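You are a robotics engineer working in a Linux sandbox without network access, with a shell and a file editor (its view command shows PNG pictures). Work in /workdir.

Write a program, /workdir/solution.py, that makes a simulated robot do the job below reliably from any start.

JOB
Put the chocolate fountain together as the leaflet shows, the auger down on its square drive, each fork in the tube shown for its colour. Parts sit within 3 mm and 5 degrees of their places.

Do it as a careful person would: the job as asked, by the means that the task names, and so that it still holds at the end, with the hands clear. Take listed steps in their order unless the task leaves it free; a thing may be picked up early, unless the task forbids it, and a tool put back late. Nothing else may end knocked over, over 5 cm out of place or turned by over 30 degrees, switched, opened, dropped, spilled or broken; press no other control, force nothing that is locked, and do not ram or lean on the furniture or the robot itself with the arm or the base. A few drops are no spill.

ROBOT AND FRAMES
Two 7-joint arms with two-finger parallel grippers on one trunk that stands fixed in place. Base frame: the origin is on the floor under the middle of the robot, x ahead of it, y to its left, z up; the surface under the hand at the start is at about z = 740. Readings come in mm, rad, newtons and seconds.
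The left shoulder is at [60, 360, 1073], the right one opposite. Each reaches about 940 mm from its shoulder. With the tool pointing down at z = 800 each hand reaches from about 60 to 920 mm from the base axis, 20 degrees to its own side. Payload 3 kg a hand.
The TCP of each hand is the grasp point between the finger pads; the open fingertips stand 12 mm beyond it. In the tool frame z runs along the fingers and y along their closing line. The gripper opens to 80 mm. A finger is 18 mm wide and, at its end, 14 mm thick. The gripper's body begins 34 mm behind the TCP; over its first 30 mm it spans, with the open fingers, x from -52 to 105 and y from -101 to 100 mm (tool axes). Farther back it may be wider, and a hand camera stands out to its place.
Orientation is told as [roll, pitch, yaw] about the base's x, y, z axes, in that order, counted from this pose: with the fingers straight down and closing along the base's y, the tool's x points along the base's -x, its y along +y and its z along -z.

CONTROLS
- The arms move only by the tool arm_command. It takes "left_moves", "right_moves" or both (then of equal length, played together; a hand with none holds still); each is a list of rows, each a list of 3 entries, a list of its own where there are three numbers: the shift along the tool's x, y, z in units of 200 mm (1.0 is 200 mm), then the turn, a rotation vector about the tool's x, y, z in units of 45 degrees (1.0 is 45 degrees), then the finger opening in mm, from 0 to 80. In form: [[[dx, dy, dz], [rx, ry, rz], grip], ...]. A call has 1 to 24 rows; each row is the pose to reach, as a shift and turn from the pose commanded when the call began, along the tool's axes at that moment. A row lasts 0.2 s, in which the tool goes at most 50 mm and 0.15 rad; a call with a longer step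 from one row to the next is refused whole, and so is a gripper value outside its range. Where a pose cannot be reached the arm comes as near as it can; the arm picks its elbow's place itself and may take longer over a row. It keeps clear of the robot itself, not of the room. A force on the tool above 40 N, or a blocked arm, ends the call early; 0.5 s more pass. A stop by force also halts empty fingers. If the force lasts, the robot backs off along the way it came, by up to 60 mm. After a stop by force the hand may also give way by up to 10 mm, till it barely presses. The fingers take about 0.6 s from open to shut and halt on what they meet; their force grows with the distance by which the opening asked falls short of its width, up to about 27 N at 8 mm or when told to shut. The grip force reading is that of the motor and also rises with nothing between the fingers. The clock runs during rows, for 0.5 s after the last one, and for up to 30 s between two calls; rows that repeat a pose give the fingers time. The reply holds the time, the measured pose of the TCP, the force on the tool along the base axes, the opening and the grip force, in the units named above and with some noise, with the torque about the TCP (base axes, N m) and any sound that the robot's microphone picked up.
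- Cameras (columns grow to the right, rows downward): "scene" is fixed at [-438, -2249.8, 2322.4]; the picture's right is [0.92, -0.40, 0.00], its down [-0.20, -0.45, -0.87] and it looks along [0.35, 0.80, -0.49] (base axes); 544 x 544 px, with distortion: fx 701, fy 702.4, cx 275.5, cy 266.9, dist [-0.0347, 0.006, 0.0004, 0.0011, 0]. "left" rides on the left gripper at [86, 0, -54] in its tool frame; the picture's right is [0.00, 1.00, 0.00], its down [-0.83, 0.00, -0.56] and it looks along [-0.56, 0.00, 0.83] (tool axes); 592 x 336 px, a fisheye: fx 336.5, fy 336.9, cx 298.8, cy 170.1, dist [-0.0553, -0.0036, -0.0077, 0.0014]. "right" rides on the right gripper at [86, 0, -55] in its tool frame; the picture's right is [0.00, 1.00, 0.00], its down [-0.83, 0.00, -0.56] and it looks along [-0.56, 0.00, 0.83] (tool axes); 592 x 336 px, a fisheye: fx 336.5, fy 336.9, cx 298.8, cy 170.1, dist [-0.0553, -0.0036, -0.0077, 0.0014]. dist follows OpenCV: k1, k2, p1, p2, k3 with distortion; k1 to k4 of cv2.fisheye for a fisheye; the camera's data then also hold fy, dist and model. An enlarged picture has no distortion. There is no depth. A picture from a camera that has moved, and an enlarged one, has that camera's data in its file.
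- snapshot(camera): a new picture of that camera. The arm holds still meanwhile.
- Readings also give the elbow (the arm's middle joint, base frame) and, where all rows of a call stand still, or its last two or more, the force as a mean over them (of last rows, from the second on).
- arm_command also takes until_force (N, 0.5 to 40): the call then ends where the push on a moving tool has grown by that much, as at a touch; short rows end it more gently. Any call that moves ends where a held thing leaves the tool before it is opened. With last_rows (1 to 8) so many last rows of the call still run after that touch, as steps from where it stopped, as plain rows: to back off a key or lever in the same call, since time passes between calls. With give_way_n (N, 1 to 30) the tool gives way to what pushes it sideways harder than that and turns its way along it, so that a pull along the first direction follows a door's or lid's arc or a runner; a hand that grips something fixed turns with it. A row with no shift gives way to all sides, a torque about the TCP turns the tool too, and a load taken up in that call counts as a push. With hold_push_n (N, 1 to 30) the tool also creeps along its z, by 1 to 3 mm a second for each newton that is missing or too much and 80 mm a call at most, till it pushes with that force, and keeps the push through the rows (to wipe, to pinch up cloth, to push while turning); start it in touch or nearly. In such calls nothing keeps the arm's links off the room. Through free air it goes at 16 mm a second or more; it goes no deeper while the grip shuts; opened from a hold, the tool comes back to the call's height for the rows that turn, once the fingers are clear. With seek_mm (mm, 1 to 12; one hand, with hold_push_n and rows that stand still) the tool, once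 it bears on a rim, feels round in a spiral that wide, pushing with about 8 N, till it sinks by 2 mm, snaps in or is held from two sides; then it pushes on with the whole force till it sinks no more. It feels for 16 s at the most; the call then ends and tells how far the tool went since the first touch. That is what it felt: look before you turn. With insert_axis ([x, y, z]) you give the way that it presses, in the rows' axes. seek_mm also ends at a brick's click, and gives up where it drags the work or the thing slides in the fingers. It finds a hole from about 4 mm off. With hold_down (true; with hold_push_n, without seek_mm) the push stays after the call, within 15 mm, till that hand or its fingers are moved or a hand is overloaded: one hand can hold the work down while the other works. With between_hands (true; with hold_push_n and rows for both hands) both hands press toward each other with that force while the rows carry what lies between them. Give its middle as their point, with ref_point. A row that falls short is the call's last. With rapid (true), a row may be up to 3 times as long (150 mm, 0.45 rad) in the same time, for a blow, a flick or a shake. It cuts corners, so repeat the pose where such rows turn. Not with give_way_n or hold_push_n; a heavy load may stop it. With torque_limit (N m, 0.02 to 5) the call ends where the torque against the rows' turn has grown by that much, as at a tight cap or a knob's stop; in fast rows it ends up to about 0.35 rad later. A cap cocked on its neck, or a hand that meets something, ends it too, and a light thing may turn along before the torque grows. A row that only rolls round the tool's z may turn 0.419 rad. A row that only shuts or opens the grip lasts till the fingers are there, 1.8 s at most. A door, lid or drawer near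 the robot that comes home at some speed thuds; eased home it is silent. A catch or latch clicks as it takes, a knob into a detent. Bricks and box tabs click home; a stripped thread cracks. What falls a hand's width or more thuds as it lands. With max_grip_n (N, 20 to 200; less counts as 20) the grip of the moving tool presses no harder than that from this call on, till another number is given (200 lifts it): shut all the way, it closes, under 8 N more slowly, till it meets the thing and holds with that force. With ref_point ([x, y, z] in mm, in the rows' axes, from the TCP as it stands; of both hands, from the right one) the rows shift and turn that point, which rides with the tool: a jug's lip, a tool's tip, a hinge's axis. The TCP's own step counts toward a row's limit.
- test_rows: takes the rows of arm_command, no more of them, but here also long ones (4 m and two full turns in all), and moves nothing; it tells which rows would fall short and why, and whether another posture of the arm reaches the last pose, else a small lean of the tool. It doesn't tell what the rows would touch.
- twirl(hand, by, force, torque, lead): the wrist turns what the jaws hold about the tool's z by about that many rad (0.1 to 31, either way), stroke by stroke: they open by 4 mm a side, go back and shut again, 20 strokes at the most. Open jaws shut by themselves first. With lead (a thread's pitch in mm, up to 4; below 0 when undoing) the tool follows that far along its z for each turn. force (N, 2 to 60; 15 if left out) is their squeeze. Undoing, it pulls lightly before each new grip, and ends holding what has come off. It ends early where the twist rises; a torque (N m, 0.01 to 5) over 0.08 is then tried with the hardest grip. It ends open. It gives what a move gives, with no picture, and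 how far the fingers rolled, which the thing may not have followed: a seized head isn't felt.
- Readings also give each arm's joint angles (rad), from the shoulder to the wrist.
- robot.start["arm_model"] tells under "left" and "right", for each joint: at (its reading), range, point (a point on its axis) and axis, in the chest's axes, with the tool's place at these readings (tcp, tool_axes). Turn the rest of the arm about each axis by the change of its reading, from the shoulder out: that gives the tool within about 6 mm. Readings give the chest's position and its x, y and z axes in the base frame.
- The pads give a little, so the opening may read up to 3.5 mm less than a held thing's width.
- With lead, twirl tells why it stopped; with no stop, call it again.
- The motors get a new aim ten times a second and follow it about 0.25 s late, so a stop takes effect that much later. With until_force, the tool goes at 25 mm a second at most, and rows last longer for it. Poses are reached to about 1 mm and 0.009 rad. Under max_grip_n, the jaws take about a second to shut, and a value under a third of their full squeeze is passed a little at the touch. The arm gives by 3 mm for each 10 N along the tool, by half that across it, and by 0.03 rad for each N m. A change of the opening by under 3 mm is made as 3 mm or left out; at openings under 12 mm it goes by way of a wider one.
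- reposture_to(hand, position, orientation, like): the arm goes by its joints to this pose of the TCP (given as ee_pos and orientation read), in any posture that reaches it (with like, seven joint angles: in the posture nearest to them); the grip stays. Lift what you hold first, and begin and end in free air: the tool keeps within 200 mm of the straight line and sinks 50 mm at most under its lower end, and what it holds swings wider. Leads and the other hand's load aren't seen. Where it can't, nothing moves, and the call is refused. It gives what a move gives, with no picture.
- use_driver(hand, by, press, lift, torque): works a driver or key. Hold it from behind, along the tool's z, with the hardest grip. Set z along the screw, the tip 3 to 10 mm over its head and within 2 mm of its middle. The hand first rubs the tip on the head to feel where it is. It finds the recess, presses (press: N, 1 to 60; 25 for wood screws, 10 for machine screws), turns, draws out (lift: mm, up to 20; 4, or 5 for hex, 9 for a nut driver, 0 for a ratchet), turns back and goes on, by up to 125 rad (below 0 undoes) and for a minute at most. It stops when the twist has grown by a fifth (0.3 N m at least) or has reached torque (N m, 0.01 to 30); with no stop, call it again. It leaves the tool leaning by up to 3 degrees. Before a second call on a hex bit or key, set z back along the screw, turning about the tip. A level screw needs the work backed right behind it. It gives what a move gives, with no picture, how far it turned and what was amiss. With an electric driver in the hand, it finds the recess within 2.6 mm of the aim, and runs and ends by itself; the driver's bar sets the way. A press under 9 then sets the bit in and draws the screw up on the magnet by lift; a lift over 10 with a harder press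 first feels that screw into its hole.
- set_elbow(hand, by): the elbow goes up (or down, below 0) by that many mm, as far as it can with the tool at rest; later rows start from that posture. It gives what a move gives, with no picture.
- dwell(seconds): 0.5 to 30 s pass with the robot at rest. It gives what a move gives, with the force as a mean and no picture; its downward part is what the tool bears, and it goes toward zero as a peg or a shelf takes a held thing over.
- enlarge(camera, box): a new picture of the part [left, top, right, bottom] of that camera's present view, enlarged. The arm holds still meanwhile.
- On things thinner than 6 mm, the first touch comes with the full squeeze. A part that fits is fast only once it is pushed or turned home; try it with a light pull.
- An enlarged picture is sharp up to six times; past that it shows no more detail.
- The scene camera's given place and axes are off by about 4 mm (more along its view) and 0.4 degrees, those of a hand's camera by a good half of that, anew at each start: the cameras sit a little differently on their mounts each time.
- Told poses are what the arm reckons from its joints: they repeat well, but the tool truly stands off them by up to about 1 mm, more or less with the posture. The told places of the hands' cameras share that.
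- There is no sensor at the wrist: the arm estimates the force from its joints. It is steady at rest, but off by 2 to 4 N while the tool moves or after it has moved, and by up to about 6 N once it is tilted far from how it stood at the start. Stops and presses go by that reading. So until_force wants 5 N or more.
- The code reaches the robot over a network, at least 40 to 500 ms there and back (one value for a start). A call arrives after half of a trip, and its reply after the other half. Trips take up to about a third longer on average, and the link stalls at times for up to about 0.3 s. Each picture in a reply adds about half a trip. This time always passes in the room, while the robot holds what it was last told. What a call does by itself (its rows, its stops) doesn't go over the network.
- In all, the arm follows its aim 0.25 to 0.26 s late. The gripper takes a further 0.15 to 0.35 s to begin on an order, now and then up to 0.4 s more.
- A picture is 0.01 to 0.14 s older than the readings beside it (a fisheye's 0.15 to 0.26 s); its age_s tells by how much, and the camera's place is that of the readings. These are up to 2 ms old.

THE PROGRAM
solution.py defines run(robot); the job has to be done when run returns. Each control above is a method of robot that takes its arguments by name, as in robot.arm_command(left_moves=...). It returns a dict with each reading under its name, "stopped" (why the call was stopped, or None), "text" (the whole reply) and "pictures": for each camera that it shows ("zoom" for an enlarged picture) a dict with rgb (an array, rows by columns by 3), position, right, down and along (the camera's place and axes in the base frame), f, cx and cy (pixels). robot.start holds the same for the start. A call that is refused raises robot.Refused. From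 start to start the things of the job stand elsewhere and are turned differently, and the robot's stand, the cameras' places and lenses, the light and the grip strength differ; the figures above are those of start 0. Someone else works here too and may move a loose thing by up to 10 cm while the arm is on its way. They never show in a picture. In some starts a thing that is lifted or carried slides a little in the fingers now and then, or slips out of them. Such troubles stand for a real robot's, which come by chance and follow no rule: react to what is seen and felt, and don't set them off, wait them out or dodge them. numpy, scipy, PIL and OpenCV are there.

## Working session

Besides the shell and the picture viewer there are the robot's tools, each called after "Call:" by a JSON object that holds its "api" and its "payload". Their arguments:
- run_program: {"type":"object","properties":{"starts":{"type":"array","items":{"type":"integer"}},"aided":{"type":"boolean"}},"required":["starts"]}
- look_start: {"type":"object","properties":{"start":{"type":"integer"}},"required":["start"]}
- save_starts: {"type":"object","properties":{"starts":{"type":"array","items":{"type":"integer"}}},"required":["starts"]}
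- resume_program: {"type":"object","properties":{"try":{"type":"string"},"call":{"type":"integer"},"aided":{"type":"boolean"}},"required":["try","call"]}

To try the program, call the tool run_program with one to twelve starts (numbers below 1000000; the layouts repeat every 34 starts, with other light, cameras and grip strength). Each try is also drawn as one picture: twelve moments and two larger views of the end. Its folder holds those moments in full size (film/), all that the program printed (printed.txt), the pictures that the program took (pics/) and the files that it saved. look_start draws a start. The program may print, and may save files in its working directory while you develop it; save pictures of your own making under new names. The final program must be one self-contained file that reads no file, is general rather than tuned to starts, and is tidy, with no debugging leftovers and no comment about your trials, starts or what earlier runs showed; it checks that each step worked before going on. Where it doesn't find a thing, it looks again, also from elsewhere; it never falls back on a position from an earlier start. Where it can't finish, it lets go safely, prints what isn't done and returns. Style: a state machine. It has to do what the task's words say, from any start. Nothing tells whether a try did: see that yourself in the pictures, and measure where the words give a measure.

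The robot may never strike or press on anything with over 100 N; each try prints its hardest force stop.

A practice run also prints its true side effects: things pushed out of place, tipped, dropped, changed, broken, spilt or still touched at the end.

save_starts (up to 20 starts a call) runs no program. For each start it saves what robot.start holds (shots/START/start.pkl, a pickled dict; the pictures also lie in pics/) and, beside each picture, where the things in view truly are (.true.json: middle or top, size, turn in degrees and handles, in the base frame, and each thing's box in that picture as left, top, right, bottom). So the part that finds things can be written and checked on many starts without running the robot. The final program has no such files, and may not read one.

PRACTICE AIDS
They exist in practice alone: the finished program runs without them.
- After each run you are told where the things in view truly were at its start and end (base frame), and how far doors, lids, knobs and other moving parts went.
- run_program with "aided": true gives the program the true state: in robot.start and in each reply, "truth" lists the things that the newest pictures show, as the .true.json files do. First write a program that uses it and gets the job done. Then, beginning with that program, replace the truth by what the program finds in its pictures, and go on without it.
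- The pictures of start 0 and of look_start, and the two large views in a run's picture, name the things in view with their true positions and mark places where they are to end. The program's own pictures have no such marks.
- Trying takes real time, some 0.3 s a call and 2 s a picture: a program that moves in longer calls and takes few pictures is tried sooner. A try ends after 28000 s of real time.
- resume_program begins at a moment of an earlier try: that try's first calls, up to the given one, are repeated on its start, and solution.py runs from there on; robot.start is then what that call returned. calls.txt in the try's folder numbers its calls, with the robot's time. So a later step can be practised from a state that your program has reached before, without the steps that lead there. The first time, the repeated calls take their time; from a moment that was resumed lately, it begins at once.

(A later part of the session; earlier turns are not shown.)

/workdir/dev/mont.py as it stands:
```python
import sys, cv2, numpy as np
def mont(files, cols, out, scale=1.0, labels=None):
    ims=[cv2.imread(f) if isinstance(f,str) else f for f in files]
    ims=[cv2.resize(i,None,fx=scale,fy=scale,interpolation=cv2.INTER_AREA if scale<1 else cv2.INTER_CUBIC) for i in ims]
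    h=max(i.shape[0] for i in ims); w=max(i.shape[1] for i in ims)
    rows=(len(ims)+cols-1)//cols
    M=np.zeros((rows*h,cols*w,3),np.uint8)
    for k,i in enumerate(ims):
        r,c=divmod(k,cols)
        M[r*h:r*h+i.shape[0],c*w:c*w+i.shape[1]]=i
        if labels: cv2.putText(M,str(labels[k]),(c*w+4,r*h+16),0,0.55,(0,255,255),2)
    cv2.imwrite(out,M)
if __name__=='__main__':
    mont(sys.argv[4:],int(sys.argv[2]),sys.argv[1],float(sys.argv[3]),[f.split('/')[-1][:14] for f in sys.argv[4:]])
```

```bash
cd /workdir; cat src/f_plan.py src/g_rig.py
```

```text
# ------------------------------------------------------------------------------------ planning

# A hand takes thing with the pose pick and brings it to target, where the hand that holds it has the pose drop.
Errand = namedtuple("Errand", "score purpose thing hand pick opening target drop", defaults=[None] * 7)

YAWS = np.arange(-270.0, 271.0, 7.5)
WINDINGS = np.array([-360.0, 0.0, 360.0])
PITCHES = (0, 10, 17, 24, 30, 36, 42, 48, -8, -15)
TAKER_PITCHES = (0, -10, -20, -30, 10, 20)
SKEWS = np.array([0, -6, 6, -12, 12, -20, 20, -30, 30, -40, 40, -50, 50], float)
POOR, FAIR, GOOD = -3.0, 8.0, 17.0

# Grips on a lying fork: how far below its top, the yaw from the way its top points, and the pitch.
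GIVER_STYLES = list(itertools.product((50, 58), (0,), (0, -8, -15, 10, 20)))
ALL_STYLES = list(itertools.product((50, 58, 30, 9), (0, 180), (0, -8, -15, 10, 20, 30, 40, 46)))


def tip_reach(pitch):
    """How far the fingertips reach below the TCP."""
    return 12 * np.cos(np.radians(pitch)) + 9 * np.abs(np.sin(np.radians(pitch)))


def top_grips(thing, yaws, pitches):
    """Poses, by pitch and yaw, that hold an upright thing by its top."""
    pitches = np.array(pitches, float)[:, None]
    return pose_of(thing.top + (tip_reach(pitches) - thing.shape.depth)[..., None] * UP, yaws, pitches)


def side_grips(thing, styles, skews):
    """Poses, by style and then by skew and winding, that hold a lying thing with the tips just clear of its bed."""
    depth, flip, pitch = np.array(styles, float).T[..., None]
    tcp = thing.top - depth[..., None] * thing.up + (tip_reach(pitch) - thing.shape.width / 2 + 1)[..., None] * UP
    return pose_of(tcp, wrap(bearing(thing.up) + flip) + np.add.outer(skews, WINDINGS).ravel(), pitch)


def squared(thing, pose):
    """A lying thing as it lies once the fingers have shut on it."""
    return thing.at(thing.top - pose[:3]).out_of(pose[:3], turned(wrap(pose[3] - bearing(thing.up), 180)))


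def regripped(pose, thing, seen):
    """The pose for a thing, moved to where the thing has been seen."""
    if not thing.lying:
        return shifted(pose, seen.top - thing.top)
    turn = wrap(bearing(seen.up) - bearing(thing.up))
    return pose_of(seen.top + turned(turn) @ (pose[:3] - thing.top), pose[3] + turn, pose[4])


def release_opening(thing):
    return thing.shape.width + (7 if thing.kind == "fork" else 14)


def rate(space, hand, poses, opening, lift, between=None):
    """The merit of the worst pose on the way to and from each of these, less a toll for awkward ones."""
    way = np.stack([poses, backed(poses), shifted(poses, lift / 2 * UP), shifted(poses, lift * UP)])
    winding = np.abs(poses[..., 3] - bearing(poses[..., :3] - shoulder(hand)))
    return space.merit(hand, way, opening, between).min(0) - np.maximum(0.12 * poses[..., 4], -0.3 * poses[..., 4]) - 0.01 * winding


def picks(space, hand, thing, styles=None):
    """Poses in which a hand may take a thing, their openings and their ratings."""
    if not thing.lying:
        poses, opening = top_grips(thing, YAWS, PITCHES), min(thing.shape.width + 22, 80)
        return poses, np.full(len(YAWS), opening), rate(space, hand, poses, opening, lift_off(thing), thing)
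    poses, skews = side_grips(thing, styles, SKEWS), np.repeat(SKEWS, len(WINDINGS))
    openings = thing.shape.width / np.cos(np.radians(skews)) + 18 * np.abs(np.tan(np.radians(skews))) + 9
    ratings, balls = rate(space, hand, poses, openings, lift_off(thing), thing) - 0.2 * np.abs(skews), thing.balls()
    for share in (0.5, 1.0):
        swung = poses[..., None, :3] + (balls[:, :3] - poses[..., None, :3]) @ turned(-share * skews)
        swung = np.concatenate([swung, np.broadcast_to(balls[:, 3:], swung.shape[:-1] + (1,))], -1)
        ratings = np.where(skews == 0, ratings, np.minimum(ratings, 4 * space.gap(swung, thing)))
    return poses, openings, ratings


def lift_off(thing):
    """How far a thing is lifted straight up before it travels."""
    return KINDS["pot"].height + 10 if thing.kind in ("auger", "fork") and not thing.lying else 30.0


def entry(scene, step):
    """How far over its seat a part's foot is clear of the tower."""
    summit = max([KINDS["base"].height + 15, *(height for _, height in STEPS[:step])])
    return TABLE + summit + 12 - scene.seat(step).foot[2]


def matched(purpose, thing, hand, taking, target, drops, ratings):
    """The best errand whose pick and drop are of one style."""
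    poses, openings, takes = taking
    scores = np.minimum(takes.max(1), ratings.max(1))
    style = np.argmax(scores + 0.1 * (takes.max(1) + ratings.max(1)))
    way = takes[style].argmax()
    return Errand(scores[style], purpose, thing, hand, poses[style, way], openings[way], target, drops[style, ratings[style].argmax()])


def plan_seat(scene, thing, step, instead=None):
    """The errand that seats a part as this step. instead: the same part at the place that it will have left."""
    space, target, options = scene.space(step, instead), scene.seat(step), []
    space.things += [thing] * (instead is not None)
    drops = top_grips(target, YAWS, PITCHES)
    for hand in HANDS:
        ratings = rate(space, hand, drops, release_opening(thing), entry(scene, step) + 20)
        if thing.kind == "auger":
            ratings = np.minimum(ratings, minimum_filter1d(space.merit(hand, drops, release_opening(thing)), 15, axis=1))
        options.append(matched("seat", thing, hand, picks(space, hand, thing), target, drops, ratings))
    return best(options)


def plan_aside(scene, thing, later, users=()):
    """The errand that puts a thing on the table where later(thing), the score of its next errand, is good."""
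    space, options = scene.space(), [Errand(-np.inf)]
    for hand in HANDS:
        taking = picks(space, hand, thing, ALL_STYLES)
        enough = min(taking[2].max(), GOOD)
        for place in itertools.islice(scene.free_places(thing, (hand, *users)), 60 if enough > POOR else 0):
            if best(options).score >= enough:
                break
            drops = side_grips(place, ALL_STYLES, [0.0]) if thing.lying else top_grips(place, YAWS, PITCHES)
            option = matched("aside", thing, hand, taking, place, drops,
                             rate(scene.space(without=thing), hand, drops, release_opening(thing), 40.0))
            if option.score > best(options).score:
                options.append(option._replace(score=min(option.score, later(place))))
    return best(options)


def plan_planting(scene, colour, hand):
    """The rating and the pose in which a hand best lets go of a fork in its tube, square to the base if it can."""
    target = scene.planted_fork(colour)
    aslant = np.add.outer(np.arange(-60.0, 61.0, 10.0), WINDINGS).ravel()
    poses = top_grips(target, bearing(-target.axes[:, 0]) + aslant, TAKER_PITCHES)
    ratings = rate(scene.space(), hand, poses, release_opening(target), target.shape.height - HANDLE_LENGTH + 30)
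    ratings -= 8 * (wrap(aslant) != 0) + 0.05 * np.abs(wrap(aslant))
    return ratings.max(), poses.reshape(-1, 5)[ratings.argmax()]


def plan_fork(scene, fork, taker, instead=None):
    """The errand in which the other hand takes a lying fork and hands it to the taker."""
    space = scene.space(without=instead)
    poses, openings, ratings = picks(space, OTHER[taker], fork, GIVER_STYLES)
    style, way = np.unravel_index(ratings.argmax(), ratings.shape)
    return Errand(ratings.max(), "hand over", fork, OTHER[taker], poses[style, way], openings[way], scene.planted_fork(fork.colour))


def next_part(scene, moved):
    """The errand for the next step, or first one that saves a part which would be hard to take in its turn."""
    waiting, errands = sorted(scene.loose, key=lambda thing: norm(thing.top[:2] - scene.base.top[:2])), []
    for step in range(scene.built, len(STEPS)):
        thing = next((thing for thing in waiting if thing.kind == STEPS[step][0]), None)
        if thing is None:
            if step == scene.built:
                raise Trouble(f"the {scene.seat(step).name} is not in sight")
            continue
        waiting.remove(thing)
        errands.append(plan_seat(scene, thing, step))
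        if errands[-1].score < FAIR and thing.kind != "auger" and moved[thing.kind] < 3:
            aside = plan_aside(scene, thing, lambda place: plan_seat(scene, place, step, thing).score)
            if aside.score > max(errands[-1].score + 4, POOR):
                return aside
    return errands[0]


def next_fork(scene, moved):
    """The best errand for any of the forks: to its tube, or else to where the giving hand can take it."""
    direct, staged = [], []
    forks = [thing for thing in scene.loose if thing.kind == "fork"]
    if not forks:
        raise Trouble(f"the {scene.wanted_forks()[0]} fork is not in sight")
    plantings = {(fork, taker): plan_planting(scene, fork.colour, taker) for fork in forks for taker in HANDS}
    for (fork, taker), (rating, drop) in plantings.items():
        errand = plan_fork(scene, fork, taker)
        direct.append(errand._replace(score=min(errand.score, rating), drop=drop))
    for (fork, taker), (rating, _) in sorted(plantings.items(), key=lambda item: -item[1][0]):
        if best(direct + staged).score < min(FAIR, rating - 4) and moved[fork.colour] < 3:
            aside = plan_aside(scene, fork, lambda place: plan_fork(scene, place, taker, fork).score, (OTHER[taker],))
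            staged.append(aside._replace(score=min(aside.score, rating) - 4))
    return best(direct + staged)


def poses_for(load, target, yaws):
    """Poses in which a load, given in the tool's axes, stands or lies as target does."""
    if target.lying:
        pitch = np.degrees(np.arctan(load.up[2] / load.up[0]))
        yaws = bearing(target.up) + 180 * (load.up[0] > 0) + WINDINGS
    else:
        pitch = np.degrees(np.arctan2(load.up[0], -load.up[2]))
    poses = pose_of(target.foot, yaws, pitch)
    return shifted(poses, -tool_axes(poses) @ load.foot)


def plan_meeting(scene, giver, load, pitch):
    """Where the giver holds its load upright, and the pose in which the other hand takes it by its top."""
    space, taker, options = scene.space(), OTHER[giver], []
    opening, yaws = load.shape.width + 22, SIDE[taker] * np.arange(0.0, 181.0, 15.0)
    hands = np.r_[HAND_BALLS, finger_balls(opening)]
    for top in itertools.product((360, 440, 520), (-140, -50, 50, 140), (1130, 1210)):
        upright = load.at(top, AXES)
        gives = poses_for(load, upright, yaws)
        takes = top_grips(upright, yaws - 180 * SIDE[taker], [pitch])[0]
        ways = np.stack([gives, backed(gives)]), np.stack([takes, backed(takes)])
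        scores = np.min([*space.merit(giver, ways[0], opening), *space.merit(taker, ways[1], opening),
                         *gap_between(whole_arm(giver, ways[0], hands), whole_arm(taker, takes, hands)),
                         np.full(len(yaws), space.gap(upright.balls()) - 15)], 0)
        slack = np.min([*arm_state(giver, ways[0])[1], *arm_state(taker, ways[1])[1]], 0)
        options += zip(scores + 0.05 * np.minimum(slack, 60), gives, takes)
    score, give, take = max(options, key=lambda option: option[0])
    if score < POOR:
        raise Trouble("the hands find no place to meet")
    return give, take


def look_poses(point, pitch, distance):
    """Poses of all yaws in which the camera looks at a point from a distance."""
    poses = pose_of(point, YAWS, pitch)
    return shifted(poses, -tool_axes(poses) @ (CAMERA + distance * SIGHT))


def plan_look(scene, point, distance):
    """The hand and the pose that best see a point."""
    poses = np.concatenate([look_poses(point, pitch, distance) for pitch in (20, 0)])
    ratings = {hand: rate(scene.space(), hand, poses, 80.0, 0.0) + 0.15 * poses[:, 4] for hand in HANDS}
    hand = max(HANDS, key=lambda side: ratings[side].max())
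    return hand, poses[ratings[hand].argmax()]


def plan_sights(scene, hand):
    """Poses from which a hand's camera sees the base, from sides and ranges as different as can be."""
    poses = []
    for share, pitch, distance in ((0.0, 0, 240), (0.25, 25, 320), (0.5, 0, 210), (0.75, 25, 210), (1.0, 0, 290)):
        options = look_poses(scene.base.top + scene.base.axes @ [62, 0, -6], pitch, distance)
        options = options[scene.space().merit(hand, options, 80.0) > 20]
        poses += [options[int(share * (len(options) - 1))]] if len(options) else []
    return poses


# ---------------------------------------------------------------------------------------- arms

class Rig:
    """The two arms with their cameras. load: what a hand holds, in its tool's axes."""

    def __init__(self, robot):
        self.robot, self.reply = robot, robot.start
        self.yaw = {hand: np.degrees(self.reply[hand + "_orientation"][2]) for hand in HANDS}
        self.grip = {hand: min(self.opening(hand), 80.0) for hand in HANDS}
        self.load = dict.fromkeys(HANDS)
        self.mount = {hand: np.zeros(6) for hand in HANDS}
        self.lens = {hand: self._view(hand, robot.start["pictures"][hand]) for hand in HANDS}

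    def frame(self, hand):
        turn = Rotation.from_euler("xyz", self.reply[hand + "_orientation"]).as_matrix()
        return np.array(self.reply[hand + "_ee_pos"], float), turn * [-1, 1, -1]

    def pose(self, hand):
        tcp, axes = self.frame(hand)
        yaw = self.yaw[hand] + wrap(bearing(axes[:, 1]) - 90 - self.yaw[hand])
        return pose_of(tcp, yaw, np.degrees(np.arctan2(axes[2, 0], -axes[2, 2])))

    def opening(self, hand):
        return float(self.reply[hand + "_opening"])

    def held(self, hand):
        return self.load[hand].out_of(*self.frame(hand))

    def hold(self, hand, thing):
        self.load[hand] = thing.into(*self.frame(hand))

    def balls(self, hand):
        fingers = finger_balls(max(self.opening(hand), self.grip[hand]))
        return np.concatenate([HAND_BALLS, fingers, *([self.load[hand].balls()] if self.load[hand] else [])])

    def _command(self, hand, rows, **limits):
        self.reply = self.robot.arm_command(**{hand + "_moves": rows}, **limits)
        for side, load in self.load.items():
            if load and self.opening(side) < 0.5 * load.shape.width:
                self.load[side] = None
                raise Trouble(f"the {load.name} has slipped out of the fingers")
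        return bool(self.reply["stopped"])

    def move(self, hand, goal, pace=40.0, **limits):
        """A straight move that starts and ends softly. Tells whether it was stopped."""
        start, (tcp, axes) = self.pose(hand), self.frame(hand)
        length = max(norm(goal[:3] - start[:3]) / pace, norm(goal[3:] - start[3:]) / 7.0)
        count = int(length) + (1 if length < 0.4 else 3)
        steps = np.minimum(np.minimum(np.arange(count) + 1, np.arange(count, 0, -1)), 3)
        poses = start + np.cumsum(steps)[:, None] / steps.sum() * (goal - start)
        for chunk in np.array_split(poses, 1 + count // 22):
            turns = Rotation.from_matrix(axes.T @ tool_axes(chunk)).as_rotvec(degrees=True) / 45
            rows = [[shift.tolist(), turn.tolist(), self.grip[hand]] for shift, turn in zip((chunk[:, :3] - tcp) @ axes / 200, turns)]
            self.yaw[hand], tcp, axes = chunk[-1, 3], chunk[-1, :3], tool_axes(chunk[-1])
            if self._command(hand, rows, **limits):
                return True
        return False

    def go(self, hand, goal, pace=40.0):
        if self.move(hand, goal, pace):
            raise Trouble(f"the {hand} arm was stopped: {self.reply['stopped']}")

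    def settle(self, hand, goal):
        """Goes to a nearby pose as exactly as the arm can."""
        for _ in range(4):
            if effort(goal - self.pose(hand)) < 0.6:
                return
            self.go(hand, goal, 20.0)
        if effort(goal - self.pose(hand)) > 4:
            raise Trouble(f"the {hand} hand does not reach its place")

    def feel(self, hand, shift, force=8.0):
        """Moves slowly by a shift, till a touch at most. Tells whether there was one."""
        return self.move(hand, shifted(self.pose(hand), shift), 10.0, until_force=force)

    def fingers(self, hand, opening):
        self.grip[hand] = float(opening)
        self._command(hand, [[[0, 0, 0], [0, 0, 0], self.grip[hand]]])

    def shut_on(self, hand, thing):
        self.fingers(hand, 0)
        if abs(self.opening(hand) - thing.shape.width) > 4:
            self.fingers(hand, min(thing.shape.width + 12, 80))
            raise Trouble(f"the fingers have not caught the {thing.name}")
        self.hold(hand, thing)

    def let_go(self, hand):
        """Opens a hand, and tells where its load is left."""
        thing, self.load[hand] = self.held(hand), None
        self.fingers(hand, release_opening(thing))
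        return thing

    def look(self, hand, points=None, margin=15.0):
        """A picture at rest: the whole view, or an enlarged one that shows these points with a margin."""
        self.reply = self.robot.dwell(seconds=0.5)
        if points is None:
            return self._view(hand, self.robot.snapshot(camera=hand)["pictures"][hand])
        lens, (tcp, axes) = self.lens[hand], self.frame(hand)
        points = lens.tcp + (points - tcp) @ axes @ lens.tool.T
        size = np.array(lens.rgb.shape[1::-1])
        pixels = np.clip(lens.project(points), 0, size)
        half = np.clip(np.ptp(pixels, axis=0).max() / 2 + margin * lens.scale(points.mean(0)), 46, size.min() / 2)
        middle = np.clip((pixels.min(0) + pixels.max(0)) / 2, half, size - half)
        box = [int(value) for value in np.r_[middle - half, middle + half]]
        return self._view(hand, self.robot.enlarge(camera=hand, box=box)["pictures"]["zoom"])

    def look_at(self, hand, *things, margin=15.0):
        eye = carried(self.pose(hand), np.r_[CAMERA, 0][None])[0, :3]
        return self.look(hand, np.concatenate([thing.wire(eye)[0] for thing in things]), margin)

    def _view(self, hand, picture):
        return View(picture, *self.frame(hand), self.opening(hand), self.mount[hand])
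```

```bash
cd /workdir; cat src/h_job.py
```

```text
# ----------------------------------------------------------------------------------- close looks

PLAIN = 0.42


def fit_upright(view, thing, reach=16.0):
    """An upright thing that stands at a known height."""
    return fit(view, thing, AXES * [reach, reach, 0.3])


def fit_auger(view, auger, shifts, turns, pivot):
    """The auger, whichever way its flight is turned."""
    spun = [auger.at(auger.top, auger.axes @ turned(angle)) for angle in range(0, 360, 30)]
    return best(fit(view, option, shifts, [*turns, 18 * auger.up], pivot) for option in spun)


def fit_lying_fork(view, fork):
    """A fork on its rest or on the table, pointing either way."""
    middle, yaw = fork.top - HANDLE_LENGTH / 2 * fork.up, bearing(-fork.up)
    options = [lying_fork(fork.colour, middle, yaw + flip, bed) for bed in FORK_BEDS for flip in (0, 180)]
    return best(fit(view, option, AXES * [10, 10, 0.5], [8 * UP], middle) for option in options)


def plain(found):
    if found.score < PLAIN:
        raise Trouble(f"the {found.thing.name} is not where it was")
    found.thing.inspected = True
    return found.thing


# ------------------------------------------------------------------------------------- the job

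PARKED = {hand: np.array([400.0, 400.0 * SIDE[hand], 1150.0, 0.0, 0.0]) for hand in HANDS}
SURVEY_POSES = {"left": ((540, 380, 1100, 0, 25), (660, 330, 1080, 0, 0), (560, 100, 1100, 0, 15)),
                "right": ((540, -250, 1100, 0, 25), (660, -220, 1080, 0, 0), (660, -20, 1060, 0, -10))}
SURVEY_AREA = ((290, -500), (1060, 700))
LEAFLET_AREA = ((760, -300), (1000, 100))
ELSEWHERE = np.array([(0, 0, 0, 0, 0), (-30, 50, 30, 20, 0), (20, -50, 10, -20, 0), (-70, 0, 70, 0, -5)], float)
PECKS = np.array([0 * UP, 0 * UP, *(1.5 * heading(np.arange(0, 360, 90))), *(2.8 * heading(np.arange(30, 390, 60))),
                  *(4.5 * heading(np.arange(0, 360, 45)))])
SEATED, DRIVE_HEIGHT = 3.5, 12.0


class Job:
    """The state machine: each state does one thing, checks it, and returns the next state."""

    MOST_TROUBLES = 7

    def __init__(self, robot):
        self.rig, self.scene = Rig(robot), Scene()
        self.errand = self.plan = self.meeting = None
        self.calibrated = False
        self.troubles, self.moved = Counter(), Counter()

    def run(self):
        state = self.survey
        while state:
            try:
                state = state()
            except (Trouble, self.rig.robot.Refused) as trouble:
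                print(f"{state.__name__}: {trouble}")
                self.troubles[self.progress()] += 1
                state = self.recover if self.troubles[self.progress()] < self.MOST_TROUBLES else self.give_up

    def progress(self):
        return self.scene.built + len(self.scene.planted)

    # ------------------------------------------------------------------------------ finding out

    def survey(self):
        scene, views = self.scene, []
        for hand in HANDS:
            for pose in SURVEY_POSES[hand]:
                self.travel(hand, self.lookout(hand, pose))
                views.append(self.rig.look(hand))
        plan = Plan(views, *SURVEY_AREA, 1.5)
        scene.base = find_base(plan, scene.built == 0)
        standing = [scene.base, *map(scene.seat, range(scene.built))]
        parts = find_parts(plan, ["pot", *(kind for kind in scene.wanted() if kind != "auger")], standing)
        forks = find_forks(plan, scene.wanted_forks(), standing + parts)
        scene.pot = next((part for part in parts if part.kind == "pot"), scene.pot)
        scene.loose = [part for part in parts if part.kind != "pot"] + forks
        if scene.pot and "auger" in scene.wanted():
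            scene.loose.append(scene.in_pot(Thing("auger", UP)))
        if scene.room:
            return self.choose if self.calibrated else self.calibrate
        if not scene.pot or len(scene.loose) < len(STEPS) + len(COLOURS) - self.troubles[0]:
            raise Trouble("not all of the kit is in sight")
        self.plan, scene.rest = plan, np.mean([(fork.top + fork.foot)[:2] / 2 for fork in forks or parts], 0)
        return self.read_leaflet

    def read_leaflet(self):
        low, high = np.array(LEAFLET_AREA, float)
        corners = leaflet_marks(np.array([(x, y, TABLE) for x, y in itertools.product(*zip(low, high))]))
        first, foot, _ = read_marks(self.rig.look("right", corners.reshape(-1, 3)), low, high)
        order, foot, score = read_marks(self.rig.look("right", leaflet_marks(foot), 30), foot[:2] - 15, foot[:2] + 15)
        if order != first or score < 0.3:
            raise Trouble("the leaflet's plan cannot be read")
        print("forks, from the base's +y to its -y:", ", ".join(order))
        self.scene.order, self.scene.room = order, Room(self.plan, self.scene.things(), foot)
        return self.calibrate

    def calibrate(self):
        scene, sightings = self.scene, []
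        for hand in reversed(HANDS):
            base = scene.base
            for pose in plan_sights(scene, hand):
                self.travel(hand, pose, 80)
                view = self.rig.look_at(hand, base)
                found = fit(view, base, AXES * [9, 9, 4], [4 * UP], base.top + 62 * base.axes[:, 0])
                found = fit(view, found.thing, AXES * 1.5, AXES * 1.0, base.top + 62 * base.axes[:, 0])
                if found.score > PLAIN:
                    sightings.append((hand, view, found.thing))
            if sum(side == hand for side, _, _ in sightings) < 3:
                raise Trouble(f"the {hand} camera has too few sights of the base")
        self.rig.mount, scene.base = solve_mounts(sightings, scene.base)
        self.calibrated = True
        return self.choose

    def choose(self):
        scene = self.scene
        if scene.wanted():
            self.errand = next_part(scene, self.moved)
        elif not scene.wanted_forks():
            return self.finish
        elif not all(thing.inspected for thing in scene.loose):
            return self.inspect_forks
        else:
            self.errand = next_fork(scene, self.moved)
        if self.errand.score < -40:
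            raise Trouble("there is no way to take the next thing")
        return self.sight_tower if self.errand.purpose == "seat" else self.take

    def inspect_forks(self):
        scene = self.scene
        first = next(thing for thing in scene.loose if not thing.inspected)
        forks = [thing for thing in scene.loose if not thing.inspected and norm(thing.top - first.top) < 125]
        hand, pose = plan_look(scene, np.mean([(fork.top + fork.foot) / 2 for fork in forks], 0), 240)
        self.travel(hand, pose, 80)
        for fork in forks:
            scene.replace(fork, plain(fit_lying_fork(self.rig.look_at(hand, fork), fork)))
        return self.choose

    def sight_tower(self):
        """Looks at what the part goes on, with the hand turned as it will be then."""
        scene, hand, top = self.scene, self.errand.hand, self.scene.tower_top()
        self.travel(hand, backed(self.errand.drop), 80)
        seen = plain(fit_upright(self.rig.look_at(hand, top), top, 10))
        scene.base = scene.base.at(np.r_[seen.top[:2], scene.base.top[2]])
        self.errand = self.errand._replace(target=scene.seat(scene.built))
        return self.take

    # -------------------------------------------------------------------------------- handling

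    def take(self):
        rig, scene, errand = self.rig, self.scene, self.errand
        hand, thing, pose = errand.hand, errand.thing, errand.pick
        self.travel(hand, backed(pose), errand.opening)
        seen = self.inspect(hand, thing)
        scene.replace(thing, seen)
        if norm(seen.top - thing.top) > 14:
            return self.choose
        pose = regripped(pose, thing, seen)
        rig.settle(hand, backed(pose))
        if rig.feel(hand, pose[:3] - rig.pose(hand)[:3]):
            raise Trouble(f"the hand has met something on its way to the {thing.name}")
        rig.shut_on(hand, squared(seen, rig.pose(hand)) if seen.lying else seen)
        scene.replace(seen, None)
        if thing.kind == "auger":
            rig.go(hand, shifted(rig.pose(hand), (seen.foot - seen.top) * [1, 1, 0]), 5.0)
            rig.hold(hand, seen.at(rig.held(hand).top, frame_about(UP, seen.axes[:, 0])))
        rig.go(hand, shifted(rig.pose(hand), lift_off(thing) * UP), 15.0)
        return {"seat": self.seat, "aside": self.put_aside, "hand over": self.hand_over}[errand.purpose]

    def inspect(self, hand, thing):
        """A loose thing, as it shows from close by."""
        if thing.kind == "fork":
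            return plain(fit_lying_fork(self.rig.look_at(hand, thing), thing))
        if thing.kind == "auger":
            view = self.rig.look_at(hand, thing, self.scene.pot)
            self.scene.pot = plain(fit_upright(view, self.scene.pot))
            auger = self.scene.in_pot(thing)
            return plain(fit_auger(view, auger, AXES * [1.2, 1.2, 0.5], 5 * AXES[:2], auger.foot + 35 * UP))
        view = self.rig.look_at(hand, thing)
        kinds = TIERS if thing.kind in TIERS else [thing.kind]
        found = best(fit_upright(view, Thing(kind, thing.foot + KINDS[kind].height * UP)) for kind in kinds)
        if found.thing.kind != thing.kind:
            raise Trouble(f"what was taken for the {thing.name} is the {found.thing.name}")
        return plain(found)

    def check_load(self, hand):
        """Finds how the load sits in the fingers now."""
        rig, held = self.rig, self.rig.held(hand)
        view, (tcp, axes) = rig.look_at(hand, held), rig.frame(hand)
        for slide, tilt in ((4, 3), (12, 9), (20, 25)):
            turns = [tilt * axes[:, 1], 1.5 * heading(rig.pose(hand)[3]), *[8 * held.up] * (held.kind == "auger")]
            found = fit(view, held, axes.T * [[slide], [1.5], [slide]], turns, tcp)
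            if found.score > PLAIN + 0.1:
                break
        rig.hold(hand, plain(found))

    def bring(self, hand, target, clear, yaw):
        """Carries the load over its target and finds how it sits. Tells the yaw in which to let it down."""
        for spare in (25, 0):
            poses = poses_for(self.rig.load[hand], target, yaw + YAWS)
            ratings = rate(self.scene.space(), hand, poses, release_opening(target), clear + 20) - 0.1 * np.abs(poses[:, 3] - yaw)
            pose = poses[ratings.argmax()]
            self.travel(hand, drawn_in(hand, shifted(pose, (clear + spare) * UP)))
            if target.lying or not spare:
                return pose[3]
            self.check_load(hand)

    def let_down(self, hand, target, yaw, height, force=8.0):
        """Lowers the load from a height over its target till it touches. Tells how high it stays, or inf without a touch."""
        poses = poses_for(self.rig.load[hand], target, np.array([yaw]))
        pose = poses[np.abs(poses[:, 3] - yaw).argmin()]
        self.rig.go(hand, shifted(self.rig.pose(hand), max(pose[2] + height - self.rig.pose(hand)[2], 0) * UP), 15.0)
        self.rig.settle(hand, shifted(pose, height * UP))
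        touched = self.rig.feel(hand, -(height + 5) * UP, force)
        return self.rig.pose(hand)[2] - pose[2] if touched else np.inf

    def peck(self, hand, target, yaw, clear, rest=0.0):
        """Feels about till the load sinks to its target, or to rest over it. Tells how high it stays."""
        height = clear
        for count, offset in enumerate(PECKS):
            high = self.let_down(hand, target.at(target.top + offset), yaw, height)
            if high < rest + SEATED:
                return high
            height = min(high + 5, clear)
            if count % 6 == 0 or high == np.inf:
                self.rig.go(hand, shifted(self.rig.pose(hand), (clear - min(high, clear) * (high < np.inf)) * UP), 15.0)
                self.check_load(hand)
                height = clear
            if high == np.inf and count > 1:
                break
        raise Trouble(f"the {target.name} does not go into its place")

    def leave(self, hand):
        """Lets go and draws back. Tells where the load is left."""
        thing = self.rig.let_go(hand)
        self.rig.go(hand, backed(self.rig.pose(hand)), 20.0)
        return thing

    def seat(self):
        hand, target, clear = self.errand.hand, self.errand.target, entry(self.scene, self.scene.built)
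        yaw = self.bring(hand, target, clear, self.errand.drop[3])
        if self.peck(hand, target, yaw, clear, DRIVE_HEIGHT * (target.kind == "auger")) > SEATED:
            return self.turn_auger
        return self.check_seated

    def turn_auger(self):
        """Turns the auger step by step till its socket drops over the square drive."""
        hand, target = self.errand.hand, self.errand.target
        held, yaw = self.rig.held(hand), self.rig.pose(hand)[3]
        target = target.at(np.r_[held.foot[:2], target.top[2]])
        square = wrap(bearing(target.axes[:, 0]) - bearing(held.axes[:, 0]) + SOCKET_TURN, 90)
        for step in sorted(np.arange(-45, 45, 5.0), key=abs):
            if self.let_down(hand, target, yaw + wrap(square + step, 90), DRIVE_HEIGHT + 3, 6.0) < SEATED + 2:
                return self.check_seated
        raise Trouble("the auger does not drop on its drive")

    def check_seated(self):
        hand, target = self.errand.hand, self.errand.target
        self.leave(hand)
        shown = Thing(STICKS_OUT.get(target.kind, target.kind), target.top, target.axes)
        if target.kind == "fork":
            shown = shown.at(shown.top, turned(self.rig.pose(hand)[3]))
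        found = fit(self.rig.look_at(hand, shown), shown, AXES * [4, 4, 14])
        if found.score < PLAIN - 0.1 or norm(found.thing.top - target.top) > 3.5:
            print(f"the {target.name} is not seen in its place")
        if target.kind == "fork":
            self.scene.planted.append(target.colour)
        else:
            self.scene.built += 1
        return self.choose

    def put_aside(self):
        hand, target = self.errand.hand, self.errand.target
        clear = KINDS["pot"].height + 10 if target.kind in STICKS_OUT and not target.lying else 15.0
        self.let_down(hand, target, self.bring(hand, target, clear, self.errand.drop[3]), clear, 6.0)
        self.moved[target.colour or target.kind] += 1
        self.scene.replace(None, target.at(self.leave(hand).top))
        self.scene.loose[-1].inspected = True
        return self.choose

    def hand_over(self):
        rig, giver, taker = self.rig, self.errand.hand, OTHER[self.errand.hand]
        give, take = plan_meeting(self.scene, giver, rig.load[giver], self.errand.drop[4])
        self.travel(giver, give)
        self.travel(taker, backed(take), rig.load[giver].shape.width + 22, alone=False)
        held, (tcp, axes) = rig.held(giver), rig.frame(giver)
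        found = fit(rig.look_at(taker, held), held, [8 * UP, 4 * heading(give[3]), 3 * axes[:, 1]], [5 * axes[:, 1], 2 * heading(give[3])], tcp)
        seen = plain(found)
        take = top_grips(seen, take[3], [take[4]])[0, 0]
        rig.settle(taker, backed(take))
        if rig.feel(taker, take[:3] - rig.pose(taker)[:3]):
            raise Trouble(f"the {taker} hand has met something on its way to the {seen.name}")
        rig.shut_on(taker, seen)
        rig.let_go(giver)
        rig.go(giver, backed(rig.pose(giver)), 20.0)
        self.errand = self.errand._replace(hand=taker)
        return self.plant

    def plant(self):
        hand, colour = self.errand.hand, self.errand.thing.colour
        target, tube = self.scene.planted_fork(colour), self.scene.tube(colour)
        clear = target.shape.height - HANDLE_LENGTH + 10
        yaw = self.bring(hand, target, clear + 10, self.errand.drop[3])
        target = target.at(plain(fit_upright(self.rig.look_at(hand, tube), tube, 12)).top + HANDLE_LENGTH * UP)
        self.errand = self.errand._replace(target=target)
        self.peck(hand, target, yaw, clear)
        return self.check_seated

    # --------------------------------------------------------------------------- moving about

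    def travel(self, hand, goal, opening=None, alone=True):
        """Takes a hand to a pose through free space; alone, with the other hand parked."""
        rig, other = self.rig, OTHER[hand]
        if alone and effort(rig.pose(other) - PARKED[other]) > 20:
            self.travel(other, PARKED[other], alone=False)
        space = self.scene.space(other=whole_arm(other, rig.pose(other), rig.balls(other)))
        for margin in (22.0, 10.0, 2.0):
            route = space.route(hand, rig.pose(hand), goal, rig.balls(hand), margin)
            if route is not None:
                break
        else:
            raise Trouble(f"the {hand} hand finds no free way")
        for leg, pose in enumerate(route):
            if opening is not None and leg == len(route) - 1:
                rig.grip[hand] = float(opening)
            rig.go(hand, pose)
        if effort(goal - rig.pose(hand)) > 15:
            raise Trouble(f"the {hand} hand does not reach its place")

    def lookout(self, hand, pose):
        """A pose for a survey: another one after each trouble, and high enough."""
        options = shifted(pose + ELSEWHERE[sum(self.troubles.values()) % len(ELSEWHERE)], np.arange(0, 300, 20)[:, None] * UP)
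        options = np.array([drawn_in(hand, option) for option in options])
        return options[np.argmax(self.scene.space().gap(whole_arm(hand, options, self.rig.balls(hand))) > 40)]

    # ---------------------------------------------------------------------------------- endings

    def recover(self):
        for hand in HANDS:
            if self.rig.load[hand]:
                return self.give_up
            self.rig.fingers(hand, max(self.rig.opening(hand), 20))
            self.rig.go(hand, backed(self.rig.pose(hand), 30), 20.0)
        return self.survey

    def finish(self):
        for hand in HANDS:
            self.travel(hand, PARKED[hand], alone=False)
        print("the fountain is assembled")

    def give_up(self):
        print("not done:", ", ".join(self.scene.wanted() + [f"{colour} fork" for colour in self.scene.wanted_forks()]))


def run(robot):
    Job(robot).run()
```

```bash
cd /workdir; cat dev/wrap.py dev/common.py dev/ov.py dev/x1.py dev/t2.py
```

```text
# ======================= DEV WRAPPER =======================
import pickle, time as _time, sys as _sys, traceback
np.set_printoptions(suppress=True, precision=1, linewidth=200)
_N={'fountain base':'base','fountain basin':'basin','riser tube':'riser','large tier':'large','medium tier':'medium','small tier':'small','fountain crown':'crown','auger':'auger','narrow pot':'pot','dipping fork':'fork'}
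class _D: calls=0; truth=[]; recs=[]; job=None; state=''; pend=[]; t0=_time.process_time()
class _Proxy:
    def __init__(s,r): s._r=r; s.start=r.start; s.Refused=r.Refused
    def __getattr__(s,n):
        f=getattr(s._r,n)
        def g(**k):
            _flush(); r=f(**k); _D.calls+=1
            if n in('snapshot','enlarge'):
                _D.truth=r.get('truth',[])
                for p in r['pictures'].values(): p['n']=_D.calls; p['truth']=_D.truth
            elif r.get('stopped') and 'until_force' not in k: print('   STOP',_D.calls,r['stopped'][:150])
            snd=[l for l in r.get('text','').split('\n') if 'sound' in l.lower() or 'thud' in l.lower() or 'heard' in l.lower()]
            if snd: print('   SOUND',_D.calls,snd)
            return r
        return g
def _true_top(th,T):
    k={'spigot':None,'tube':None,'knob':'auger','handle':'fork'}.get(th.kind,th.kind); out=[]
    for t in T:
        kk=_N.get(t['name']); c=np.array(t['centre'],float)
        if kk=='base':
            ax=c-32*heading(t['yaw']); ax[2]=840
            if k=='base': out.append((ax,t))
            if th.kind=='tube': out+=[(ax+turned(t['yaw'])@np.r_[p,-6],t) for p in TUBE_PLACES]
        elif kk==k or (th.kind=='spigot' and kk in('basin','riser')):
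            H=KINDS[kk].height if kk else 0
            if kk: out.append((c+(10*UP if kk=='basin' else H/2*th.up),t))
    return min(out,key=lambda o:norm(o[0]-th.top),default=(None,None))
_fit=fit
def fit(view,thing,shifts,turns=(),pivot=None):
    f=_fit(view,thing,shifts,turns,pivot); _D.pend.append((view,thing,f,_D.state)); return f
def _flush():
    P,_D.pend=_D.pend,[]
    for kind in dict.fromkeys('tier' if p[1].kind in TIERS else p[1].kind for p in P):
        Q=[p for p in P if ('tier' if p[1].kind in TIERS else p[1].kind)==kind]
        view,th,f,st=max(Q,key=lambda p:p[2].score); tt,t=_true_top(f.thing,view.picture.get('truth',[]))
        s=f"   fit#{view.picture['n']} {f.thing.name} {f.score:.2f} d{f.thing.top-th.top} up{np.degrees(f.thing.up[:2]) if not f.thing.lying else round(bearing(f.thing.up),1)}"
        if len(Q)>1: s+=' 2nd %.2f'%sorted(p[2].score for p in Q)[-2]
        if tt is not None: s+=f" ERR{f.thing.top-tt} tilt{t['tilt']}"+(f" dyaw{wrap(bearing(f.thing.axes[:,0])-t['yaw']):.1f}" if kind in('base','auger') else '')
        print(s)
        _D.recs.append(dict(n=view.picture['n'],state=st,pic={k:v for k,v in view.picture.items() if k!='rgb'},tcp=view.tcp,tool=view.tool,place=view.place,cam=view.axes,opening=getattr(view,'opening',80),
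            guess=(th.kind,th.top,th.axes),found=(f.thing.kind,f.thing.top,f.thing.axes),score=f.score))
_view=Rig._view
def _v(self,hand,picture):
    v=_view(self,hand,picture); v.opening=self.opening(hand); picture['hand']=hand; picture['mount']=self.mount[hand]; return v
Rig._view=_v
def _swivel(rig,h):
    tcp,R=rig.frame(h); W=arm_state(h,rig.pose(h))[0]; w=W[0,:3]*8/9+W[1,:3]/9; line=unit(w-shoulder(h)); ab=unit(UP-line*line[2]); e=np.array(rig.reply[h+'_elbow'])-shoulder(h)
    return np.degrees(np.arctan2(dot(e,np.cross(line,ab)),dot(e,ab)))
def _wrap_state(name):
    f=getattr(Job,name)
    def g(self):
        _flush(); _D.state=name; e=self.errand
        if name!='choose': print(f"[{_D.calls} t{self.rig.reply['time']:.0f}] {name}"+(f" {e.purpose} {e.thing.name} {e.hand} {e.score:.0f} pick{e.pick} drop{e.drop}" if name=='take' else ''))
        try: return f(self)
        finally:
            _flush()
            if name=='survey': print('   ',self.scene.base and (self.scene.base.top[:2],round(bearing(self.scene.base.axes[:,0]))),' '.join(f'{t.colour or t.kind}{t.top[:2].round().astype(int)}' for t in self.scene.loose))
            if name=='calibrate': print('   mounts',{h:np.round(m,2).tolist() for h,m in self.rig.mount.items()},self.scene.base.top,bearing(self.scene.base.axes[:,0]),'left',self.scene.room.left,'far',self.scene.room.far)
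    g.__name__=name; setattr(Job,name,g)
import inspect as _i
for _n,_f in list(vars(Job).items()):
    if callable(_f) and _f.__code__.co_argcount==1 and _n not in('run','progress') and not _n.startswith('_'): _wrap_state(_n)
_ld=Job.let_down
def _let(self,hand,target,yaw,height,force=8.0):
    h=_ld(self,hand,target,yaw,height,force); print(f"   down#{_D.calls} high {h:.1f} foot-off {(self.rig.held(hand).foot-self.errand.target.foot)[:2]} yaw {yaw:.0f} F{self.rig.reply[hand+'_contact_force']}"); return h
Job.let_down=_let
_go=Rig.go
def _g(self,hand,goal,pace=40.0):
    _go(self,hand,goal,pace); e=effort(goal-self.pose(hand)); sw=_swivel(self,hand)
    if e>6 or abs(sw)>20: print(f"   go#{_D.calls} {hand} {goal} off {e:.1f} swivel {sw:.0f} slack {arm_state(hand,goal)[1]:.0f} q{np.round(self.reply[hand+'_joint angles'],2).tolist()}")
Rig.go=_g
def run(robot):
    out=_sys.stdout; _sys.stdout=open('log.txt','w',buffering=1)
    try:
        _D.job=Job(_Proxy(robot)); _D.job.run()
    except Exception: traceback.print_exc(file=_sys.stdout)
    finally:
        _flush(); pickle.dump(_D.recs,open('recs.pkl','wb')); j=_D.job
        _sys.stdout.close(); _sys.stdout=out
        print('END progress',j.progress(),'troubles',dict(j.troubles),'calls',_D.calls,'cpu',round(_time.process_time()-_D.t0),'t',j.rig.reply['time'])
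import sys,pickle,glob,time,os; sys.path.insert(0,'/workdir/dev')
from mont import mont
import numpy as np,cv2
def src(names=None):
    return ''.join(open(f).read() for f in sorted(glob.glob('/workdir/src/*.py')) if names is None or os.path.basename(f)[0] in names)
NAMES={'fountain base':'base','fountain basin':'basin','riser tube':'riser','large tier':'large','medium tier':'medium','small tier':'small','fountain crown':'crown','auger':'auger','narrow pot':'pot','dipping fork':'fork','fork rest':'rest','leaflet':'leaflet'}
def truth(T):
    out={}
    for t in T:
        k=NAMES.get(t['name'])
        if k is None: continue
        c=np.array(t['centre'],float)
        if k=='base': c[:2]-=32*np.array([np.cos(np.radians(t['yaw'])),np.sin(np.radians(t['yaw']))])
        out.setdefault(k,[]).append(np.r_[c,t['yaw']])
    return out
def overlay(view,wire,origin,axes,flip=True,im=None,col=(0,0,255)):
    im=np.ascontiguousarray(view.rgb[...,::-1]).copy() if im is None else im
    for p in view.project(origin+wire[0]@axes.T):
        if np.abs(p).max()<5000: cv2.circle(im,(int(p[0]*8),int(p[1]*8)),9,col,-1,cv2.LINE_AA,3)
    return np.ascontiguousarray(im[::-1,::-1]) if flip else im
def load_view(View,f,opening=80):
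    r=pickle.load(open(f,'rb')); c=list(r['pictures'].values())[0]
    A=np.array([c[k] for k in('right','down','along')]).T
    M=np.array([[0,1,0],[-0.827,0,-0.5623],[-0.5623,0,0.827]]).T
    R=A@M.T; tcp=np.array(c['position'])-R@[86,0,-54.5]
    return View(c,tcp,R,opening,np.zeros(6))
def recs(run,G):
    run=glob.glob(f'/workdir/runs/{run}*')[0] if not os.path.exists(run) else run
    R=pickle.load(open(run+'/recs.pkl','rb'))
    for r in R: r['run']=run
    return R
def view_of(r,G,mount=None):
    f=pic_file(r['run'],r['n'])
    p=dict(r['pic'],rgb=cv2.imread(f)[...,::-1].copy())
    return G['View'](p,r['tcp'],r['tool'],r['opening'],p['mount'] if mount is None else mount)
def draw(v,th,col=(0,0,255),im=None):
    im=np.ascontiguousarray(v.rgb[...,::-1]).copy() if im is None else im
    for p in v.project(th.wire(v.place)[0]):
        if np.abs(p).max()<5000: cv2.circle(im,(int(p[0]*8),int(p[1]*8)),8,col,-1,cv2.LINE_AA,3)
    return im
_PM={}
def pic_file(run,n):
    if run not in _PM:
        ns=[int(l.split()[0]) for l in open(run+'/calls.txt') if 'enlarge' in l or 'snapshot' in l]
        fs=sorted((f for f in glob.glob(run+'/pics/*.png') if not os.path.basename(f).startswith('000')),key=lambda f:int(os.path.basename(f).split('_')[0]))
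        _PM[run]=dict(zip(ns,fs))
    return _PM[run][n]
from common import *
exec(src('abc'))
R=recs(sys.argv[1],globals()); ims=[]; ns=list(map(int,sys.argv[4:]))
for n in ns:
    Q=[r for r in R if r['n']==n]
    if not Q: ims.append(np.ascontiguousarray(cv2.imread(pic_file(R[0]['run'],n))[::-1,::-1])); continue
    v=view_of(Q[0],globals()); im=None
    for r in Q: im=draw(v,Thing(*r['found']),im=im)
    ims.append(np.ascontiguousarray(im[::-1,::-1]))
mont(ims,int(sys.argv[2]),'v/a.png',float(sys.argv[3]),ns)
def _collect(self):
    sc=self.scene
    for th in [sc.base]+[t for t in sc.loose if t.kind!='riser' and t.kind!='fork'][:7]+[t for t in sc.loose if t.kind=='riser'][:1]+[t for t in sc.loose if t.kind=='fork'][:2]+[sc.pot]:
        hand='left' if th.top[1]>60 else 'right'
        mid=(th.top+th.foot)/2 if th.kind not in('base','auger') else th.top-(5 if th.kind=='base' else 60)*UP
        D={'basin':230,'auger':240,'pot':330,'fork':190}.get(th.kind,165)
        for pitch,pick in ((22,0.2),(-8,0.6),(-22,0.5)):
            P=look_poses(mid,pitch,D); P=P[sc.space().merit(hand,P,80.)>12]
            if not len(P): continue
            try: self.travel(hand,P[int(pick*len(P))],80)
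            except Trouble as e: print(e); continue
            t=Thing('spigot',th.top) if th.kind=='base' else th
            v=self.rig.look_at(hand,t,margin=12); _D.pend.append((v,th,Fit(th,0.),'collect'))
Job.choose=_collect
from common import *
from lay import things
exec(src('abcdef'))
SH={9:(0,100),14:(0,50),22:(-50,50),26:(0,50),30:(0,50)}
class FakePlan(Plan):
    def __init__(s,low,high,step):
        s.low,s.step=np.array(low,float),step; s.grid=np.stack(np.meshgrid(*(np.arange(a,b,step) for a,b in zip(low,high)),indexing='ij'),-1)
def scene_of(s):
    TT=things(s); T=truth(TT); sh=np.array(SH.get(s,(0,0)))
    for t in TT:
        if t['name'] in('door slab','side wall','gable wall'): sh=np.array(t['centre'][:2])-[{'d':581,'s':623,'g':707}[t['name'][0]],-495]
    if abs(sh[0])>60: sh[0]=0
    R=Room.__new__(Room); R.plan=FakePlan((190,-580),(1160,800),4.); x,y=np.moveaxis(R.plan.grid,-1,0)
    R.leaflet=np.array([875+sh[0],30+sh[1]]); R.far=R.leaflet[0]+193; R.left=585+sh[1]
    R.strange=spread((abs(x-670-sh[0])<90)&(y<-430+sh[1]),4.); R.inland=spread((x<325)|(y>575+sh[1])|(x>R.far),4.)
    S=Scene(); S.room=R; b=T['base'][0]; S.base=Thing('base',np.r_[b[:2],840],turned(b[3])); S.pot=Thing('pot',np.r_[T['auger'][0][:2],815])
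    S.loose=[Thing(k,np.r_[t[:2],740+KINDS[k].height+8*(k=='auger')]) for k in('basin','riser','large','medium','small','crown','auger') for t in T[k]]
    S.order=('blue','green','yellow','red'); S.rest=T['rest'][0][:2] if 'rest' in T else np.array([0,0.])
    for f,c in zip(T.get('fork',[]),np.random.default_rng(s).permutation(list(COLOURS))): S.loose.append(lying_fork(str(c),f[:3]-37*heading(f[3]+90),f[3]+90,20))
    return S
def fmt(e): return f"{(e.thing.colour or e.thing.kind)[:3]}{'*' if e.purpose=='aside' else ''}{e.hand[0].upper()}{e.pick[4]:.0f}:{e.score:.0f}"
if __name__=='__main__':
  for s in map(int,sys.argv[1:]):
    S=scene_of(s); moved=Counter(); line=f'{s:2d} n{[len(plan_sights(S,h)) for h in HANDS]}'; t0=time.time()
    while S.built<9:
        e=next_part(S,moved)
        if e.purpose=='aside' or e.score<12: line+=' '+fmt(e)
        if e.purpose=='aside': moved[e.thing.kind]+=1; S.replace(e.thing,e.target)
        else: S.replace(e.thing,None); S.built+=1
    line+=f' ({time.time()-t0:.0f}s) |'; t0=time.time()
    while S.loose:
        e=next_fork(S,moved); line+=' '+fmt(e); k=wrap(e.pick[3]-bearing(e.thing.up),180)
        if abs(k)>1: line+=f'k{k:.0f}'
        if e.purpose=='aside': moved[e.thing.colour]+=1; S.replace(e.thing,e.target)
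        else:
            S.replace(e.thing,None); load=squared(e.thing,e.pick).into(e.pick[:3],tool_axes(e.pick))
            try: g,t=plan_meeting(S,e.hand,load,e.drop[4])
            except Trouble: line+='!MEET'
            a=wrap(e.drop[3]-bearing(S.base.axes[:,0])-180)
            if e.drop[4] or abs(a)>1: line+=f'/t{e.drop[4]:.0f},{a:.0f}'
            S.planted.append(e.thing.colour)
    print(line,f'({time.time()-t0:.0f}s)',flush=True)
```

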